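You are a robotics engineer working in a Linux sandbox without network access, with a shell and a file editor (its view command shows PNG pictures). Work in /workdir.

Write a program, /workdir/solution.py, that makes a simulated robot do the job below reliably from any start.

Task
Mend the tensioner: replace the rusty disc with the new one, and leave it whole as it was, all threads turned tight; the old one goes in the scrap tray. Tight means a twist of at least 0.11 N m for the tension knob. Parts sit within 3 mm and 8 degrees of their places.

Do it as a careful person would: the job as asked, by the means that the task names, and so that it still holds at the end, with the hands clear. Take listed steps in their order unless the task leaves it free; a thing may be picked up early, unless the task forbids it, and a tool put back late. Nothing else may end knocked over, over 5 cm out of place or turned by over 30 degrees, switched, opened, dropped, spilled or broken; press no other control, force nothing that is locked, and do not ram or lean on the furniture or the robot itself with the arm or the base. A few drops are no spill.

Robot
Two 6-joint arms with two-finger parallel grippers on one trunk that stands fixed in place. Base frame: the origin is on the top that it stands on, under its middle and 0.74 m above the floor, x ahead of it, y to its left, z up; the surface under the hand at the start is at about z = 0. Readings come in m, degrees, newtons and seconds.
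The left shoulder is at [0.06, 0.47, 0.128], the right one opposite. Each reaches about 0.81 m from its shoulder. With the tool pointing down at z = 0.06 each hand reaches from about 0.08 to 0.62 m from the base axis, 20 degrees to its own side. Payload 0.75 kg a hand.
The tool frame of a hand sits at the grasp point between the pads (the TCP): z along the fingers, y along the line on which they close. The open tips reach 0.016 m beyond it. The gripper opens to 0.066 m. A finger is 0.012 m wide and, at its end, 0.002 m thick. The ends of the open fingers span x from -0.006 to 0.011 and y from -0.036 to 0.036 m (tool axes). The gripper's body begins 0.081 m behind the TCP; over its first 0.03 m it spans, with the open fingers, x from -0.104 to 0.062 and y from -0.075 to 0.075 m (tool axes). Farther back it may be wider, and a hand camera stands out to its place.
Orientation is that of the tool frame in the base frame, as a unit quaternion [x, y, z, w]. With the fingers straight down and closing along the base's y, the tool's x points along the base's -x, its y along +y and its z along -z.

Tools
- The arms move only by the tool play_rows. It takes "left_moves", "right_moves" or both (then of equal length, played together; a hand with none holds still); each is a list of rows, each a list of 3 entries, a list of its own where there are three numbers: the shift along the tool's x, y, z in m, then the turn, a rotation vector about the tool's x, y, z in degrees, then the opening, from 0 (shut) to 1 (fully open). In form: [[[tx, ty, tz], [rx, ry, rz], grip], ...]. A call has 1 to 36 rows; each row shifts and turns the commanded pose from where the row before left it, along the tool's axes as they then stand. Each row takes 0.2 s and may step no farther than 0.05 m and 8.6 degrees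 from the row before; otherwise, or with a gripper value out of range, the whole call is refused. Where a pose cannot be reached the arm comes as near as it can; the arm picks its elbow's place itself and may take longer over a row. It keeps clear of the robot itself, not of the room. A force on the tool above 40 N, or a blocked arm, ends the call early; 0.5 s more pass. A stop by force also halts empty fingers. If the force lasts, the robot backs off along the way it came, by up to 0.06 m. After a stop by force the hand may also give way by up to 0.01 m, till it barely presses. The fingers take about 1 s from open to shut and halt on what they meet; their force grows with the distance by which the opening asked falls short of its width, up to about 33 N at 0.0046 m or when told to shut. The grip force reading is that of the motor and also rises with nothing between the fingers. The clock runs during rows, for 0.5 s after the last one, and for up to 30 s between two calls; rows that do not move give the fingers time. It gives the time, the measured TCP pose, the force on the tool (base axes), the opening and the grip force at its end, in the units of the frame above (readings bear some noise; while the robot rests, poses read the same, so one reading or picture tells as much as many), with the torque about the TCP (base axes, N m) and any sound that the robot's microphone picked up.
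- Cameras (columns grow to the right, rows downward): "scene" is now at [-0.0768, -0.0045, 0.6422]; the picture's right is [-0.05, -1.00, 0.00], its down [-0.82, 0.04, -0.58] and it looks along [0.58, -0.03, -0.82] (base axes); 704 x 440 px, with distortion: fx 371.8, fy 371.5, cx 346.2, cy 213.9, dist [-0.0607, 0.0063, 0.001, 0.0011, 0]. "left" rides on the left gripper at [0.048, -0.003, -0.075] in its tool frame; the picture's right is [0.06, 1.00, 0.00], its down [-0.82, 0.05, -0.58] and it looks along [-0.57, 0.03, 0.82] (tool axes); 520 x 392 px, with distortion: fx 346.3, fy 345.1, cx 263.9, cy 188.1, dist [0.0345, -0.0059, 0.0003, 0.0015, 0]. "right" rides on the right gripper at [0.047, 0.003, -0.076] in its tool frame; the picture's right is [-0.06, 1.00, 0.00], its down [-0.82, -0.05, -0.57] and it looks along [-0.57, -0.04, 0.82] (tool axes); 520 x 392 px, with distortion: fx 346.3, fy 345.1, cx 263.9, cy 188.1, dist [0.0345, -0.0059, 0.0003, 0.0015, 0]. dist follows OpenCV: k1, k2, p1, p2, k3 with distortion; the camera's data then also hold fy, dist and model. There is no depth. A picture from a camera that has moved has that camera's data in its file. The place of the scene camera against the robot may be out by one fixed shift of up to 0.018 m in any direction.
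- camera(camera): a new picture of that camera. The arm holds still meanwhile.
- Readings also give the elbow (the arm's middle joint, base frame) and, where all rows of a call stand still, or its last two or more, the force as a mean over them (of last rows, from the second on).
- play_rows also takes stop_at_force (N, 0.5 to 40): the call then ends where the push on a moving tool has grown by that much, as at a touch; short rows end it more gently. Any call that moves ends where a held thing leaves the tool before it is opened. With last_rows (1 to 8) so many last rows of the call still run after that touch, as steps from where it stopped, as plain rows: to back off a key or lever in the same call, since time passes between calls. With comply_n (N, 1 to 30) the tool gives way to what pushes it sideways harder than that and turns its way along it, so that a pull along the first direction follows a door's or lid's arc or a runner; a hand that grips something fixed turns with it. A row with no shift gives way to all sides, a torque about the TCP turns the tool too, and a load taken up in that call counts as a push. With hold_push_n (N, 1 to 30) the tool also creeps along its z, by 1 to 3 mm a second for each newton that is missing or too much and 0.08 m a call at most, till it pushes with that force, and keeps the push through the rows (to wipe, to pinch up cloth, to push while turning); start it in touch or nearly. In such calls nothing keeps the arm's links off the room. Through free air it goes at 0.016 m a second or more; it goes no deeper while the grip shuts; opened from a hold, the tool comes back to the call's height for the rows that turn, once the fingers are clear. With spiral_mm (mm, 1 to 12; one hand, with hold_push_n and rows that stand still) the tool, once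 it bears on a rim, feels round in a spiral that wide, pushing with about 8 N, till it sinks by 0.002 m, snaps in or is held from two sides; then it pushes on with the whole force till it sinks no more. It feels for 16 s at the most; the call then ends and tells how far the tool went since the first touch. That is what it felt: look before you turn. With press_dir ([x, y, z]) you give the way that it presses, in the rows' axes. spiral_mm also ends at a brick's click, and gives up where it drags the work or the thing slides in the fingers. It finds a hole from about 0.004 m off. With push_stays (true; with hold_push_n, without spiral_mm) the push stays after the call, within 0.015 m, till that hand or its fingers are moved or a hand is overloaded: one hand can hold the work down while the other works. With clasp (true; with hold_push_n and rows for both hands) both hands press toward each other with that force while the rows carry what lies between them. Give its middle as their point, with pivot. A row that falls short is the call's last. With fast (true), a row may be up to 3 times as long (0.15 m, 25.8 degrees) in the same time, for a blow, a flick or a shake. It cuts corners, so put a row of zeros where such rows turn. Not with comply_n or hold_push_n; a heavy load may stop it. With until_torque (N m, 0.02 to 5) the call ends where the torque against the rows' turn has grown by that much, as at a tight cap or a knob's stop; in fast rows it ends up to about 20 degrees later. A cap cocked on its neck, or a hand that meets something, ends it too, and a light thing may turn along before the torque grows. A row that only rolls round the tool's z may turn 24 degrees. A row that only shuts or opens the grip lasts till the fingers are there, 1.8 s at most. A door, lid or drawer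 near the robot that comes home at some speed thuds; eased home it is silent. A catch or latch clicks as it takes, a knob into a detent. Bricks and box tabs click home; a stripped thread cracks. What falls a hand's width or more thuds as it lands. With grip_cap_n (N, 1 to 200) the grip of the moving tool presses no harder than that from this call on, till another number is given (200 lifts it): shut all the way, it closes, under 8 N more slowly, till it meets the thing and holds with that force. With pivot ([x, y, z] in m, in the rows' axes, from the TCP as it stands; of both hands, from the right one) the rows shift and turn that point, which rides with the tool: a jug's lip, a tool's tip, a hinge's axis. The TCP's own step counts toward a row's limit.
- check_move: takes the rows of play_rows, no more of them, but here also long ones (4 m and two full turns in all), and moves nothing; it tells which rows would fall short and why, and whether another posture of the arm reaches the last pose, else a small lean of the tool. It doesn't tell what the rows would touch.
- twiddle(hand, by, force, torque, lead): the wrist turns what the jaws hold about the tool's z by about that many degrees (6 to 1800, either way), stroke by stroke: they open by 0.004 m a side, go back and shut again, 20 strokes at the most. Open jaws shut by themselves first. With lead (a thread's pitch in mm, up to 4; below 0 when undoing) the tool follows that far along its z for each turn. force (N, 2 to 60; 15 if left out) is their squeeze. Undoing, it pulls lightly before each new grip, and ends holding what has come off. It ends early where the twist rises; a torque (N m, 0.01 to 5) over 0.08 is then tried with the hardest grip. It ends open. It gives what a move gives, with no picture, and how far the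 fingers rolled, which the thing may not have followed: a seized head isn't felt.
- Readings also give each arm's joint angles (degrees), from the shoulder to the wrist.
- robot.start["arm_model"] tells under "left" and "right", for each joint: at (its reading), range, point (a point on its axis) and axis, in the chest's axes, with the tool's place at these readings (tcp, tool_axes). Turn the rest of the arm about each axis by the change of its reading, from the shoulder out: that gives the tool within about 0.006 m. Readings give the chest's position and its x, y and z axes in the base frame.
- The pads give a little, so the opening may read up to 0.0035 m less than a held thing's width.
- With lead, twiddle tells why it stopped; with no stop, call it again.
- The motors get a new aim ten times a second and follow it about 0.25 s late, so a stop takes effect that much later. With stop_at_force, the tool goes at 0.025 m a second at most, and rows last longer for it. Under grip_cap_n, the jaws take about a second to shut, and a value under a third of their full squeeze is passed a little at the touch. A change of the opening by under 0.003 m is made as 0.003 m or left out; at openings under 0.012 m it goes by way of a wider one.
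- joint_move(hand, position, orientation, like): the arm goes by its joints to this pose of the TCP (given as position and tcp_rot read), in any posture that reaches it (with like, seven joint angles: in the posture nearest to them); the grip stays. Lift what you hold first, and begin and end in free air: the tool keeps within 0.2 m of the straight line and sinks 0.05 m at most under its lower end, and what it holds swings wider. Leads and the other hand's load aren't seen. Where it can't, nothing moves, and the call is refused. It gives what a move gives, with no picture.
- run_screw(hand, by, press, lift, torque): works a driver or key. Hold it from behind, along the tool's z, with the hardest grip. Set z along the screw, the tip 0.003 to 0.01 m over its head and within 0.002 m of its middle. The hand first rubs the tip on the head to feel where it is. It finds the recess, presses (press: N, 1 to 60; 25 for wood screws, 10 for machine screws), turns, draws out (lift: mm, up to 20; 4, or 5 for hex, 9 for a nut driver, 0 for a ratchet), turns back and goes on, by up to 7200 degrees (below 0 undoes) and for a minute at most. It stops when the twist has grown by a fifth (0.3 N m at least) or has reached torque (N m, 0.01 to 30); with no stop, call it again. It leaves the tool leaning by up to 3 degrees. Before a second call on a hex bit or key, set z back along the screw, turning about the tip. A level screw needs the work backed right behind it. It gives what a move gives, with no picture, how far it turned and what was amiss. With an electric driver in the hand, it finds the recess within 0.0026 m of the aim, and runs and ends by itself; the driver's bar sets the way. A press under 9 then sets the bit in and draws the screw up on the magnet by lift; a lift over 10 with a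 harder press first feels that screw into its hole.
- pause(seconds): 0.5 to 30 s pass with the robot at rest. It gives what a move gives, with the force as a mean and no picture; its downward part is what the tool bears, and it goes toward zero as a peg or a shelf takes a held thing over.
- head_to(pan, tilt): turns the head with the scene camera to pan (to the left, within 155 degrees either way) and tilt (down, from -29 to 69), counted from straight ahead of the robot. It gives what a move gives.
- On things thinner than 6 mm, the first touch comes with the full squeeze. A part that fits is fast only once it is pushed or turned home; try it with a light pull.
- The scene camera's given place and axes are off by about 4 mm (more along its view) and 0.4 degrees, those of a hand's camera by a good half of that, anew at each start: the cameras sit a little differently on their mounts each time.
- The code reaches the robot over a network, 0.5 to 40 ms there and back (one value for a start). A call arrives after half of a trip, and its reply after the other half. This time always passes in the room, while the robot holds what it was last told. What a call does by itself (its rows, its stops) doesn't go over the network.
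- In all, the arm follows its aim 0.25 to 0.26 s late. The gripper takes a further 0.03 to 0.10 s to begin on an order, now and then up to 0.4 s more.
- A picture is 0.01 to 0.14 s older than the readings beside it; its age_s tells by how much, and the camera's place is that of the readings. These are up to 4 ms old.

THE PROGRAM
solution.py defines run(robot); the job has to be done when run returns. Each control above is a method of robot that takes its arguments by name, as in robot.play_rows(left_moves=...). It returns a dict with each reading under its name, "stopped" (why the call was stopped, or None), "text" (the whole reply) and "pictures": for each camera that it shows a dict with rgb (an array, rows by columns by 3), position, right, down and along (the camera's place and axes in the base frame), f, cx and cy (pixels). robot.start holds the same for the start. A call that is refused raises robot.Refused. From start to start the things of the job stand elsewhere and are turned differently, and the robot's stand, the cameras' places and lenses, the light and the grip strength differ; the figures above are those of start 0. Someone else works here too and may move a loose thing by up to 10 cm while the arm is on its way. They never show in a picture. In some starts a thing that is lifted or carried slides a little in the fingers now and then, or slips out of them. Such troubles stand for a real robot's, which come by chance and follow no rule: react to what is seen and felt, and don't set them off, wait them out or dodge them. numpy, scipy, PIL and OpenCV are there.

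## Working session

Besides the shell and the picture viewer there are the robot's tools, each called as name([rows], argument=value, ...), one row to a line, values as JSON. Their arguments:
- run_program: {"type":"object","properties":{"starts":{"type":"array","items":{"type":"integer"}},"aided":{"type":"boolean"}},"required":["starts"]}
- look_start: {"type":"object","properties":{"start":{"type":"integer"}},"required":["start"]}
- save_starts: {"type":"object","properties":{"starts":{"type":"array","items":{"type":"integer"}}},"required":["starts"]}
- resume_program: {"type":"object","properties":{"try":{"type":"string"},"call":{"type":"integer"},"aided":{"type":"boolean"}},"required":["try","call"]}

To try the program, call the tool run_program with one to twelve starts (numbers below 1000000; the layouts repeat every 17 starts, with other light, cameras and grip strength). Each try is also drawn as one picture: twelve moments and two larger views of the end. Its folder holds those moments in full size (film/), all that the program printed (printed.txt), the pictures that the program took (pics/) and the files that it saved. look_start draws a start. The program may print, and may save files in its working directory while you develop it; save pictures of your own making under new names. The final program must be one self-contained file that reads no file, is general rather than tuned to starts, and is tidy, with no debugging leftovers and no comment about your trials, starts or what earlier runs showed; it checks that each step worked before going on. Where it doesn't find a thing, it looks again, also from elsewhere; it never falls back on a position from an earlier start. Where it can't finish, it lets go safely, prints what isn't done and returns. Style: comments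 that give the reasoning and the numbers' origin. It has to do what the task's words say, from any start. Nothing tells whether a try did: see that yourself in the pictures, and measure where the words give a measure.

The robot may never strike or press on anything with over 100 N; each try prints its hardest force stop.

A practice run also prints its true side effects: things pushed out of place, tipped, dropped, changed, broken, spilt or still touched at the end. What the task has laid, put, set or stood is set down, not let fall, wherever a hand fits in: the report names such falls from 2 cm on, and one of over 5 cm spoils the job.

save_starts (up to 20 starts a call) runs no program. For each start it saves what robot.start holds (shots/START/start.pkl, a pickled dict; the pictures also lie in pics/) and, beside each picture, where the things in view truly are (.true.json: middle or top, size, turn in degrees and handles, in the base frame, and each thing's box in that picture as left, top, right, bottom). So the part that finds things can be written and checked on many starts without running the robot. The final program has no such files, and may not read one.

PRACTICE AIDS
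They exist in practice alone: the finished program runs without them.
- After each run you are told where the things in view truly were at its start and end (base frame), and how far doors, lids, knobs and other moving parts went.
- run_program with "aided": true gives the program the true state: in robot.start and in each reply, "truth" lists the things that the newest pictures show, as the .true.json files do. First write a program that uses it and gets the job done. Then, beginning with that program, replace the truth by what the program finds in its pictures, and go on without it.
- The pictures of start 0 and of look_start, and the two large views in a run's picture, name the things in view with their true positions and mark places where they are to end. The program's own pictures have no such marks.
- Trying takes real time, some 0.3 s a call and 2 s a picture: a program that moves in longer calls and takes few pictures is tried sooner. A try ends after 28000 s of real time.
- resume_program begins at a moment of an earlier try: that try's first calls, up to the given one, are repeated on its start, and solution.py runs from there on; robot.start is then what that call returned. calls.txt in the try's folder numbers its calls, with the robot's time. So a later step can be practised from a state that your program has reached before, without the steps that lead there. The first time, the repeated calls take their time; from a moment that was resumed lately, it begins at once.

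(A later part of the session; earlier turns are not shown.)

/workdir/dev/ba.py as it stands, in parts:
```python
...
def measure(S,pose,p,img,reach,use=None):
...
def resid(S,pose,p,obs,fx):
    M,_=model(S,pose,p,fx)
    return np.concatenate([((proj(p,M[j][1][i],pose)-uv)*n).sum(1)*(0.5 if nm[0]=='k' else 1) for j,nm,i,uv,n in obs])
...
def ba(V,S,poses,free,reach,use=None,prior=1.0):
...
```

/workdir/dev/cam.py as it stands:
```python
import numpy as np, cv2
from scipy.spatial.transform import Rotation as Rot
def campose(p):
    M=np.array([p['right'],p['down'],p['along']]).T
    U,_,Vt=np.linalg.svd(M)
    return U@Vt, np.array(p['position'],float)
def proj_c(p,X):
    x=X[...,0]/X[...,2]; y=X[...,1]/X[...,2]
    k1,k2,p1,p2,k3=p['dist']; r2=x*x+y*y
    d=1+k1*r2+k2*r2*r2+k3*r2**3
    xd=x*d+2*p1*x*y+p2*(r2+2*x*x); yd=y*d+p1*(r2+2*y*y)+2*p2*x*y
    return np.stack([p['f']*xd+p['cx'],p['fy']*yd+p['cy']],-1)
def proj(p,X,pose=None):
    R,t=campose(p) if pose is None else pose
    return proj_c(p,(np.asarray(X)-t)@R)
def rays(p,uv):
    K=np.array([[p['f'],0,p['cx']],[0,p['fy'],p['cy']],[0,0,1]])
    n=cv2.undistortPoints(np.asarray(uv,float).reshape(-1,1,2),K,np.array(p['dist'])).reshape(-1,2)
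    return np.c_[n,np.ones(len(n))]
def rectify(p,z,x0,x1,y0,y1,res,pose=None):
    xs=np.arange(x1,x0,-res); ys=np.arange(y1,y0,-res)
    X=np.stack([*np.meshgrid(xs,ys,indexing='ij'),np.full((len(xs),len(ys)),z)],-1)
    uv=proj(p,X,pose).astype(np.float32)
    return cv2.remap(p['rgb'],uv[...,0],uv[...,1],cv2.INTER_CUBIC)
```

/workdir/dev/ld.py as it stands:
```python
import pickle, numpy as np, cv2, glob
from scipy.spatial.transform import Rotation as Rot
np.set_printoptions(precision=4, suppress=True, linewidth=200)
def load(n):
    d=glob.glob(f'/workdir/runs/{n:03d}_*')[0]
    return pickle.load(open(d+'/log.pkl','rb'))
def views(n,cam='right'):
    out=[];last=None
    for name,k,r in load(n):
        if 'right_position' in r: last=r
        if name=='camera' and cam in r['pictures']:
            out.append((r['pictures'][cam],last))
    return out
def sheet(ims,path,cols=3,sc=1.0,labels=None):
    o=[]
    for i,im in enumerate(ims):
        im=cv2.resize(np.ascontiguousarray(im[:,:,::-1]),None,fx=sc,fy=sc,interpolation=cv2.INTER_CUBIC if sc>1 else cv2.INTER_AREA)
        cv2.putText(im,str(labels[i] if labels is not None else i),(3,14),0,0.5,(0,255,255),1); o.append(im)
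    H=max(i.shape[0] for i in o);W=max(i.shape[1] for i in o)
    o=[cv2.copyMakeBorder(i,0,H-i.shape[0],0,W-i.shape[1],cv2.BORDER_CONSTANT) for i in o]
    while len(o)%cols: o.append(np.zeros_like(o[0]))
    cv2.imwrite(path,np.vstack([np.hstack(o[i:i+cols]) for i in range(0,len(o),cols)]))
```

run_program(starts=[7,5,13,20], aided=true)

```text
start 7: the program ran to its end; ended at 13 s after 15 calls; force stops 0; side effects: none; picture: runs/008_start7/film.png
truly, at the start (base frame, m): tensioner deck middle [0.274, -0.092, 0.055], turned -86.0 degrees; disc middle [0.269, -0.002, 0.058], turned -86.0 degrees; disc middle [0.269, -0.002, 0.062], turned -86.0 degrees; spring cup middle [0.27, -0.002, 0.067], turned -86.0 degrees; disc middle [0.273, -0.062, 0.058], turned -86.0 degrees; disc middle [0.273, -0.062, 0.062], turned -86.0 degrees; spring cup middle [0.274, -0.062, 0.067], turned -86.0 degrees; tension spring middle [0.275, -0.062, 0.075], turned -86.0 degrees; disc middle [0.277, -0.122, 0.058], turned -86.0 degrees; new disc middle [0.235, -0.222, 0.023], turned 87.0 degrees; spring cup middle [0.278, -0.122, 0.067], turned -86.0 degrees; tension spring middle [0.279, -0.121, 0.075], turned -86.0 degrees; disc middle [0.28, -0.182, 0.058], turned -86.0 degrees; disc middle [0.281, -0.182, 0.062], turned -86.0 degrees; spring cup middle [0.282, -0.182, 0.067], turned -86.0 degrees; tension knob middle [0.274, -0.002, 0.095], turned -86.0 degrees
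truly, at the end (base frame, m): tensioner deck middle [0.274, -0.092, 0.055], turned -86.0 degrees; disc middle [0.269, -0.002, 0.058], turned -86.0 degrees; disc middle [0.269, -0.002, 0.062], turned -86.0 degrees; spring cup middle [0.27, -0.002, 0.067], turned -86.0 degrees; tension spring middle [0.271, -0.002, 0.075], turned -86.0 degrees; disc middle [0.273, -0.062, 0.058], turned -86.0 degrees; disc middle [0.273, -0.062, 0.062], turned -86.0 degrees; spring cup middle [0.274, -0.062, 0.067], turned -86.0 degrees; tension spring middle [0.275, -0.062, 0.075], turned -86.0 degrees; disc middle [0.277, -0.122, 0.058], turned -86.0 degrees; new disc middle [0.235, -0.222, 0.023], turned 87.0 degrees; spring cup middle [0.278, -0.122, 0.067], turned -86.0 degrees; tension spring middle [0.279, -0.121, 0.075], turned -86.0 degrees; disc middle [0.28, -0.182, 0.058], turned -86.0 degrees; disc middle [0.281, -0.182, 0.062], turned -86.0 degrees; spring cup middle [0.282, -0.182, 0.067], turned -86.0 degrees
real 24.162327527999878 19:07:42

start 5: the program ran to its end; ended at 8 s after 10 calls; force stops 0; side effects: none; picture: runs/008_start5/film.png
truly, at the start (base frame, m): tensioner deck middle [0.216, -0.039, 0.061], turned -93.0 degrees; disc middle [0.22, 0.051, 0.07], turned -93.0 degrees; disc middle [0.22, 0.051, 0.074], turned -93.0 degrees; spring cup middle [0.22, 0.05, 0.08], turned -93.0 degrees; disc middle [0.218, -0.009, 0.066], turned -93.0 degrees; disc middle [0.218, -0.01, 0.07], turned -93.0 degrees; spring cup middle [0.218, -0.01, 0.075], turned -93.0 degrees; disc middle [0.215, -0.068, 0.061], turned -92.0 degrees; new disc middle [0.156, -0.253, 0.021], turned 88.0 degrees; spring cup middle [0.215, -0.069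, 0.07], turned -92.0 degrees; disc middle [0.212, -0.128, 0.056], turned -94.0 degrees; disc middle [0.212, -0.129, 0.06], turned -94.0 degrees; spring cup middle [0.212, -0.129, 0.065], turned -94.0 degrees; tension knob middle [0.222, 0.048, 0.108], turned -93.0 degrees; tension knob middle [0.219, -0.012, 0.103], turned -93.0 degrees; tension knob middle [0.217, -0.072, 0.098], turned -93.0 degrees
truly, at the end (base frame, m): tensioner deck middle [0.216, -0.039, 0.061], turned -93.0 degrees; disc middle [0.22, 0.051, 0.07], turned -93.0 degrees; disc middle [0.22, 0.051, 0.074], turned -93.0 degrees; spring cup middle [0.22, 0.05, 0.08], turned -93.0 degrees; disc middle [0.218, -0.009, 0.066], turned -93.0 degrees; disc middle [0.218, -0.01, 0.07], turned -93.0 degrees; spring cup middle [0.218, -0.01, 0.075], turned -93.0 degrees; disc middle [0.215, -0.068, 0.061], turned -92.0 degrees; new disc middle [0.156, -0.253, 0.021], turned 88.0 degrees; spring cup middle [0.215, -0.069, 0.07], turned -92.0 degrees; disc middle [0.212, -0.128, 0.056], turned -94.0 degrees; disc middle [0.212, -0.129, 0.06], turned -94.0 degrees; spring cup middle [0.212, -0.129, 0.065], turned -94.0 degrees; tension knob middle [0.222, 0.048, 0.108], turned -93.0 degrees; tension knob middle [0.219, -0.012, 0.103], turned -93.0 degrees; tension knob middle [0.217, -0.072, 0.098], turned -93.0 degrees
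real 15.479789733886719 19:07:34

start 13: the program ran to its end; ended at 6 s after 9 calls; force stops 0; side effects: none; picture: runs/008_start13/film.png
truly, at the start (base frame, m): tensioner deck middle [0.315, -0.09, 0.06], turned -90.0 degrees; disc middle [0.315, 0.0, 0.069], turned -90.0 degrees; disc middle [0.315, -0.001, 0.073], turned -90.0 degrees; spring cup middle [0.315, -0.001, 0.078], turned -90.0 degrees; tension spring middle [0.315, -0.002, 0.087], turned -90.0 degrees; disc middle [0.315, -0.06, 0.064], turned -90.0 degrees; disc middle [0.315, -0.061, 0.068], turned -90.0 degrees; spring cup middle [0.315, -0.061, 0.073], turned -90.0 degrees; disc middle [0.315, -0.12, 0.059], turned -90.0 degrees; new disc middle [0.269, -0.343, 0.021], turned 89.0 degrees; spring cup middle [0.315, -0.12, 0.069], turned -90.0 degrees; disc middle [0.315, -0.181, 0.055], turned -90.0 degrees; disc middle [0.315, -0.181, 0.059], turned -90.0 degrees; spring cup middle [0.315, -0.181, 0.064], turned -90.0 degrees; tension knob middle [0.315, -0.003, 0.106], turned -90.0 degrees; tension knob middle [0.315, -0.063, 0.101], turned -90.0 degrees
truly, at the end (base frame, m): tensioner deck middle [0.315, -0.09, 0.06], turned -90.0 degrees; disc middle [0.315, 0.0, 0.069], turned -90.0 degrees; disc middle [0.315, -0.001, 0.073], turned -90.0 degrees; spring cup middle [0.315, -0.001, 0.078], turned -90.0 degrees; disc middle [0.315, -0.06, 0.064], turned -90.0 degrees; disc middle [0.315, -0.061, 0.068], turned -90.0 degrees; spring cup middle [0.315, -0.061, 0.073], turned -90.0 degrees; disc middle [0.315, -0.12, 0.059], turned -90.0 degrees; new disc middle [0.269, -0.343, 0.021], turned 89.0 degrees; spring cup middle [0.315, -0.12, 0.069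], turned -90.0 degrees; disc middle [0.315, -0.181, 0.055], turned -90.0 degrees; disc middle [0.315, -0.181, 0.059], turned -90.0 degrees; spring cup middle [0.315, -0.181, 0.064], turned -90.0 degrees; tension knob middle [0.315, -0.003, 0.106], turned -90.0 degrees; tension knob middle [0.315, -0.063, 0.101], turned -90.0 degrees; tension knob middle [0.315, -0.123, 0.097], turned -90.0 degrees
real 12.59896993637085 19:07:32

start 20: the program ran to its end; ended at 8 s after 10 calls; force stops 0; side effects: none; picture: runs/008_start20/film.png
truly, at the start (base frame, m): tensioner deck middle [0.315, -0.04, 0.051], turned -90.0 degrees; disc middle [0.315, 0.05, 0.053], turned -90.0 degrees; disc middle [0.315, 0.05, 0.057], turned -90.0 degrees; spring cup middle [0.315, 0.05, 0.062], turned -90.0 degrees; tension spring middle [0.315, 0.05, 0.071], turned -90.0 degrees; disc middle [0.315, -0.01, 0.053], turned -90.0 degrees; disc middle [0.315, -0.01, 0.057], turned -90.0 degrees; spring cup middle [0.315, -0.01, 0.062], turned -90.0 degrees; tension spring middle [0.315, -0.01, 0.071], turned -90.0 degrees; disc middle [0.315, -0.07, 0.053], turned -90.0 degrees; new disc middle [0.257, -0.28, 0.021], turned 90.0 degrees; spring cup middle [0.315, -0.07, 0.062], turned -90.0 degrees; tension spring middle [0.315, -0.07, 0.071], turned -90.0 degrees; disc middle [0.315, -0.13, 0.053], turned -90.0 degrees; disc middle [0.315, -0.13, 0.057], turned -90.0 degrees; spring cup middle [0.315, -0.13, 0.062], turned -90.0 degrees
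truly, at the end (base frame, m): tensioner deck middle [0.315, -0.04, 0.051], turned -90.0 degrees; disc middle [0.315, 0.05, 0.053], turned -90.0 degrees; disc middle [0.315, 0.05, 0.057], turned -90.0 degrees; spring cup middle [0.315, 0.05, 0.062], turned -90.0 degrees; disc middle [0.315, -0.01, 0.053], turned -90.0 degrees; disc middle [0.315, -0.01, 0.057], turned -90.0 degrees; spring cup middle [0.315, -0.01, 0.062], turned -90.0 degrees; tension spring middle [0.315, -0.01, 0.071], turned -90.0 degrees; disc middle [0.315, -0.07, 0.053], turned -90.0 degrees; new disc middle [0.257, -0.28, 0.021], turned 90.0 degrees; spring cup middle [0.315, -0.07, 0.062], turned -90.0 degrees; tension spring middle [0.315, -0.07, 0.071], turned -90.0 degrees; disc middle [0.315, -0.13, 0.053], turned -90.0 degrees; disc middle [0.315, -0.13, 0.057], turned -90.0 degrees; spring cup middle [0.315, -0.13, 0.062], turned -90.0 degrees; tension spring middle [0.315, -0.13, 0.071], turned -90.0 degrees
real 13.533088445663452 19:07:33
```

```bash
cd /workdir; ls -d runs/*; tail -qn1 runs/0{08,09,10,11}*/printed.txt
```

```text
runs/002_start1
runs/004_start1
runs/005_start1
runs/006_start1
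runs/007_start1
runs/008_start13
runs/008_start20
runs/008_start5
runs/008_start7
real 12.59896993637085 19:07:32
real 13.533088445663452 19:07:33
real 15.479789733886719 19:07:34
real 24.162327527999878 19:07:42tail: cannot open 'runs/009*/printed.txt' for reading: No such file or directory
tail: cannot open 'runs/010*/printed.txt' for reading: No such file or directory
tail: cannot open 'runs/011*/printed.txt' for reading: No such file or directory
```

```bash
cd /workdir; sed -i 's/^def load(n):/def load(n):\n    if isinstance(n,str): return pickle.load(open(glob.glob(f"\/workdir\/runs\/*{n}")[0]+"\/log.pkl","rb"))/' dev/ld.py; python3 -c "
import sys; sys.path.insert(0,'dev')
from ld import *; from cam import *
V=views('008_start7')
sheet([v[0]['rgb'] for v in V]+[views('008_start%d'%s)[i][0]['rgb'] for i in (1,3) for s in (5,13,20)],'pics/a.png',3,1.0)
"
```

```text
(no output)
```

View /workdir/pics/a.png

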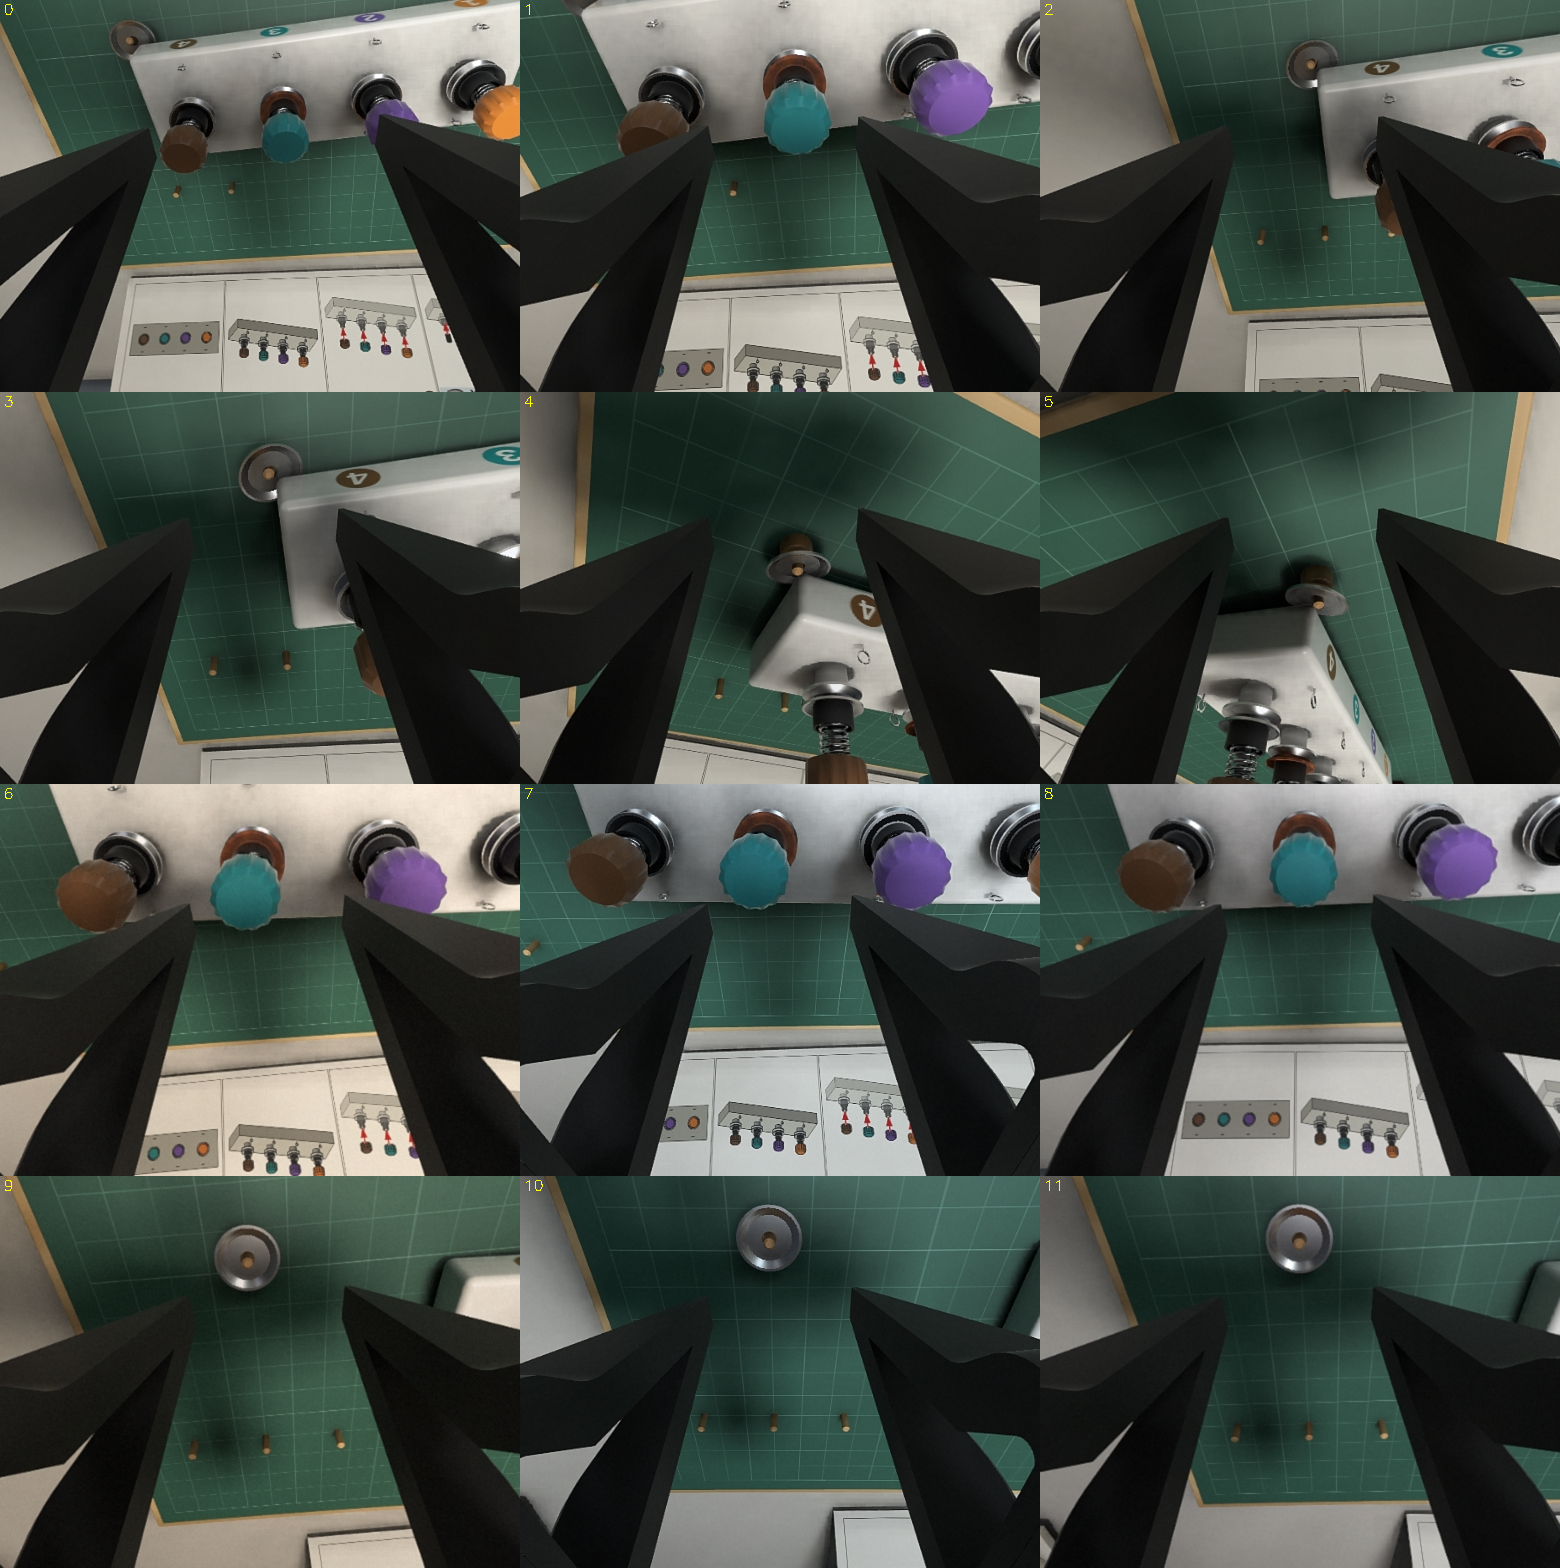

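```bash
cd /workdir
cat > dev/an3.py <<'E'
from ba import *
from scipy.optimize import least_squares
S,poses=pickle.load(open('dev/ba2.pkl','rb'))
V=views(5)
S.update(dz=0.023); ps=poses[:3]+poses[16:19]; VV=V[:3]+V[16:19]
for reach in (4,3,2,2,2): S,ps,rms,ob=ba(VV,S,ps,['dx','dy','dz','dr'],reach)
print({k:round(S[k]*1000,2) for k in ('dx','dy','dz','dr')},rms)
S,_=pickle.load(open('dev/ba2.pkl','rb'))
p,r=views(7)[0]
dR=Rot.from_rotvec(np.radians([-0.85,-0.8,2.35])).as_matrix(); dp=np.array([-0.001,0.002,-0.002]); off=np.array([0.047,0.003,-0.076])
R0,t0=campose(p); Rt=Rot.from_quat(r['right_tcp_rot']).as_matrix(); tcp0=t0-Rt@off
ps=[(dR@R0,tcp0+dp+dR@Rt@off)]
for reach in (10,8,6,4,3,2,2): _,ps,rm,ob=ba([(p,r)],S,ps,[],reach,(lambda n:n not in('grid','k3','t3')) if reach>5 else (lambda n:n not in('k3','t3')),prior=10)
R,t=ps[0]; x=np.array([0,0,0.004])
for reach in (10,6,4,3,2):
    obs,fx=measure(S,(R,t-x),p,p['img'],reach,lambda n:n in('k3','t3'))
    x=least_squares(lambda x:resid(S,(R,t-x),p,obs,fx),x,loss='cauchy',x_scale=0.001).x
print('knob after 1800',x*1000)
for s in (7,5,13,20):
    L=load('008_start%d'%s); st=L[0][2]
    import kin
    K=kin.Kin(st); p=np.array(st['right_position']); R=Rot.from_quat(st['right_tcp_rot'])
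    for n,k,r in L[1:]:
        if n!='play_rows' or 'right_moves' not in k: continue
        for t,rv,g in k['right_moves']:
            p=p+R.apply(t); R=R*Rot.from_rotvec(np.radians(rv))
        q=np.radians(np.array(r['right_joint angles'])[kin.J]); print(s,np.degrees(q).round(0),np.degrees(K.ik(p,R,q)-q).round(2))
E
python3 dev/an3.py
```

```text
{'dx': np.float64(226.83), 'dy': np.float64(-264.45), 'dz': np.float64(22.22), 'dr': np.float64(15.03)} [(542, np.float64(0.15605743894238167)), (416, np.float64(0.1389710541692023)), (311, np.float64(0.1408993678647628)), (217, np.float64(0.1569552795015429)), (217, np.float64(0.12934031086178835)), (212, np.float64(0.14523256747429975))]
knob after 1800 [-0.226   0.4167  4.2414]
7 [62.  6. 88. -0. 86. 62.] [-0.07  0.45 -0.57  0.34 -0.17  0.09]
7 [58. 11. 92. -0. 77. 58.] [-0.09  0.47  0.19  0.24 -0.15 -0.04]
7 [ 55.  -7. 114.  -0.  74.  55.] [-0.1  -0.91  0.42  0.24 -0.2   0.04]
7 [ 55.  -5. 121.  -0.  64.  55.] [ 0.1   0.62  0.33  0.24 -0.23  0.14]
7 [ 63. -14. 136.  -7.  51.  38.] [ 0.32 -0.87  0.51 -0.11 -0.36  0.13]
7 [ 44. -16. 141.   7.  46. -40.] [-0.4   0.67  0.45  0.58 -0.04 -0.85]
7 [ 43. -22. 129.   6.  66. -40.] [-0.25 -0.59 -0.91  0.21  0.61 -0.01]
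5 [73. 12. 79. -0. 89. 73.] [-0.25  0.36  0.44  0.34 -0.38 -0.2 ]
5 [69. 15. 85. -0. 79. 69.] [-0.16  0.42  0.5   0.34 -0.3  -0.22]
5 [ 66. -20. 126.  -0.  74.  66.] [-0.18 -0.51  0.32  0.34  0.32 -0.24]
5 [ 66. -18. 133.  -0.  64.  66.] [-0.08  0.68  0.33  0.34 -0.08 -0.15]
13 [57. 11. 80. -0. 89. 57.] [ 0.14  0.24  0.98  0.14 -0.99  0.  ]
13 [54. 15. 84.  0. 80. 54.] [ 0.1   0.28  0.87  0.04 -0.63  0.06]
13 [ 32. -19. 125.   0.  74.  32.] [-0.43 -0.83  0.46 -0.28  0.11 -0.38]
13 [ 32. -16. 132.   0.  64.  31.] [-0.23  0.65  0.48 -0.37 -0.29 -0.18]
20 [60. 20. 67.  0. 93. 61.] [ 0.13  0.55  0.47  0.04 -0.6  -0.02]
20 [58. 23. 72.  0. 84. 58.] [-0.23  0.69  0.3  -0.06 -0.47 -0.28]
20 [ 44. -13. 120.   0.  74.  44.] [-0.35 -0.77  0.54 -0.27 -0.34 -0.31]
20 [ 44. -11. 126.   0.  64.  44.] [-0.05  0.83  0.47 -0.26 -0.57 -0.01]
```

```bash
cd /workdir; ls; ls dev runs; cat dev/base0.py; cat dev/cam.py; cat dev/kin.py
```

```text
dev
lst.py
mont.py
pics
runs
shots
solution.py
start0
dev:
an1.py
an2.py
an3.py
ba.py
ba1.pkl
ba1.py
ba2.pkl
ba2.py
base0.py
cam.py
e1.py
e2.py
e3.py
e4.py
e5.py
fing.py
fing2.py
fing3.py
kin.py
ld.py

runs:
002_start1
004_start1
005_start1
006_start1
007_start1
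008_start13
008_start20
008_start5
008_start7
import numpy as np, pickle
from scipy.spatial.transform import Rotation as Rot
np.set_printoptions(precision=4, suppress=True, linewidth=200)
LOG=[]
class Rec:
    def __init__(s, robot): s.r=robot; s.start=robot.start; s.Refused=robot.Refused; LOG.append(('start',{},robot.start))
    def __getattr__(s, name):
        f=getattr(s.r,name)
        def g(**k):
            r=f(**k); LOG.append((name,k,r)); return r
        return g
def down(yaw=0, pitch=0, roll=0):
    return Rot.from_euler('z', yaw, degrees=True)*Rot.from_euler('x', roll, degrees=True)*Rot.from_euler('y', 180+pitch, degrees=True)
class Arm:
    def __init__(s, robot, h='right'):
        s.robot=robot; s.h=h; s.r=robot.start
        s.p=np.array(s.r[h+'_position']); s.R=Rot.from_quat(s.r[h+'_tcp_rot']); s.g=1.0
    def rows(s,p,R,step=0.03,turn=7):
        rv=(s.R.inv()*R).as_rotvec(); p=np.array(p,float)
        n=int(max(1,np.ceil(np.linalg.norm(p-s.p)/step),np.ceil(np.degrees(np.linalg.norm(rv))/turn)))
        rows=[[list((s.R*Rot.from_rotvec(rv*i/n)).inv().apply((p-s.p)/n)),list(np.degrees(rv)/n),s.g] for i in range(n)]
        s.p,s.R=p,R
        return rows
    def play(s,rows,**k):
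        s.r=s.robot.play_rows(**{s.h+'_moves':rows},**k)
        if s.r['stopped'] or 'out of reach' in s.r['text']: print('!!',s.r['stopped'],[l for l in s.r['text'].split('\n') if 'reach' in l])
        return s.r
    def go(s,p,R=None,step=0.03,**k):
        return s.play(s.rows(p,s.R if R is None else R,step),**k)
    def pos(s): return np.array(s.r[s.h+'_position'])
    def rot(s): return Rot.from_quat(s.r[s.h+'_tcp_rot'])
    def show(s,tag=''):
        print(tag,'t',s.r['time'],'cmd',s.p,'err mm',(s.pos()-s.p)*1000,'deg',np.degrees((s.rot()*s.R.inv()).as_rotvec()).round(2),'F',s.r[s.h+'_contact_force'],'w',s.r[s.h+'_grip_width'])
    def pic(s):
        s.r=s.robot.camera(camera=s.h); return s.r['pictures'][s.h]
def run(robot):
    try: main(Rec(robot))
    finally: pickle.dump(LOG,open('log.pkl','wb'))
import numpy as np, cv2
from scipy.spatial.transform import Rotation as Rot
def campose(p):
    M=np.array([p['right'],p['down'],p['along']]).T
    U,_,Vt=np.linalg.svd(M)
    return U@Vt, np.array(p['position'],float)
def proj_c(p,X):
    x=X[...,0]/X[...,2]; y=X[...,1]/X[...,2]
    k1,k2,p1,p2,k3=p['dist']; r2=x*x+y*y
    d=1+k1*r2+k2*r2*r2+k3*r2**3
    xd=x*d+2*p1*x*y+p2*(r2+2*x*x); yd=y*d+p1*(r2+2*y*y)+2*p2*x*y
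    return np.stack([p['f']*xd+p['cx'],p['fy']*yd+p['cy']],-1)
def proj(p,X,pose=None):
    R,t=campose(p) if pose is None else pose
    return proj_c(p,(np.asarray(X)-t)@R)
def rays(p,uv):
    K=np.array([[p['f'],0,p['cx']],[0,p['fy'],p['cy']],[0,0,1]])
    n=cv2.undistortPoints(np.asarray(uv,float).reshape(-1,1,2),K,np.array(p['dist'])).reshape(-1,2)
    return np.c_[n,np.ones(len(n))]
def rectify(p,z,x0,x1,y0,y1,res,pose=None):
    xs=np.arange(x1,x0,-res); ys=np.arange(y1,y0,-res)
    X=np.stack([*np.meshgrid(xs,ys,indexing='ij'),np.full((len(xs),len(ys)),z)],-1)
    uv=proj(p,X,pose).astype(np.float32)
    return cv2.remap(p['rgb'],uv[...,0],uv[...,1],cv2.INTER_CUBIC)
import numpy as np
from scipy.spatial.transform import Rotation as Rot
J=[0,1,3,4,5,6]
class Kin:
    def __init__(s,start,h='right'):
        m=start['arm_model'][h]
        s.at=np.radians(np.array(m['at'])[J]); c=np.array(start['chest position'])
        s.pt=np.array(m['point'])[J]+c; s.ax=np.array(m['axis'])[J]; s.ax/=np.linalg.norm(s.ax,axis=1)[:,None]
        s.tcp=np.array(m['tcp'])+c; s.R0=Rot.from_matrix(np.array(m['tool_axes']).T)
    def fk(s,q,jac=False):
        R=np.eye(3); t=np.zeros(3); P=[];A=[]
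        for i in range(6):
            p=R@s.pt[i]+t; a=R@s.ax[i]; P.append(p);A.append(a)
            Ri=Rot.from_rotvec(a*(q[i]-s.at[i])).as_matrix()
            R=Ri@R; t=Ri@(t-p)+p
        p=R@s.tcp+t; Rr=Rot.from_matrix(R)*s.R0
        if jac:
            return p,Rr,np.array([np.r_[np.cross(a,p-o),a] for a,o in zip(A,P)]).T
        return p,Rr
    def ik(s,p,R,q):
        q=q.copy()
        for _ in range(30):
            p1,R1,Jm=s.fk(q,True)
            e=np.r_[p-p1,(R*R1.inv()).as_rotvec()]
            if np.abs(e).max()<1e-7: break
            q+=np.clip(np.linalg.solve(Jm.T@Jm+1e-8*np.eye(6),Jm.T@e),-.3,.3)
        return q
```

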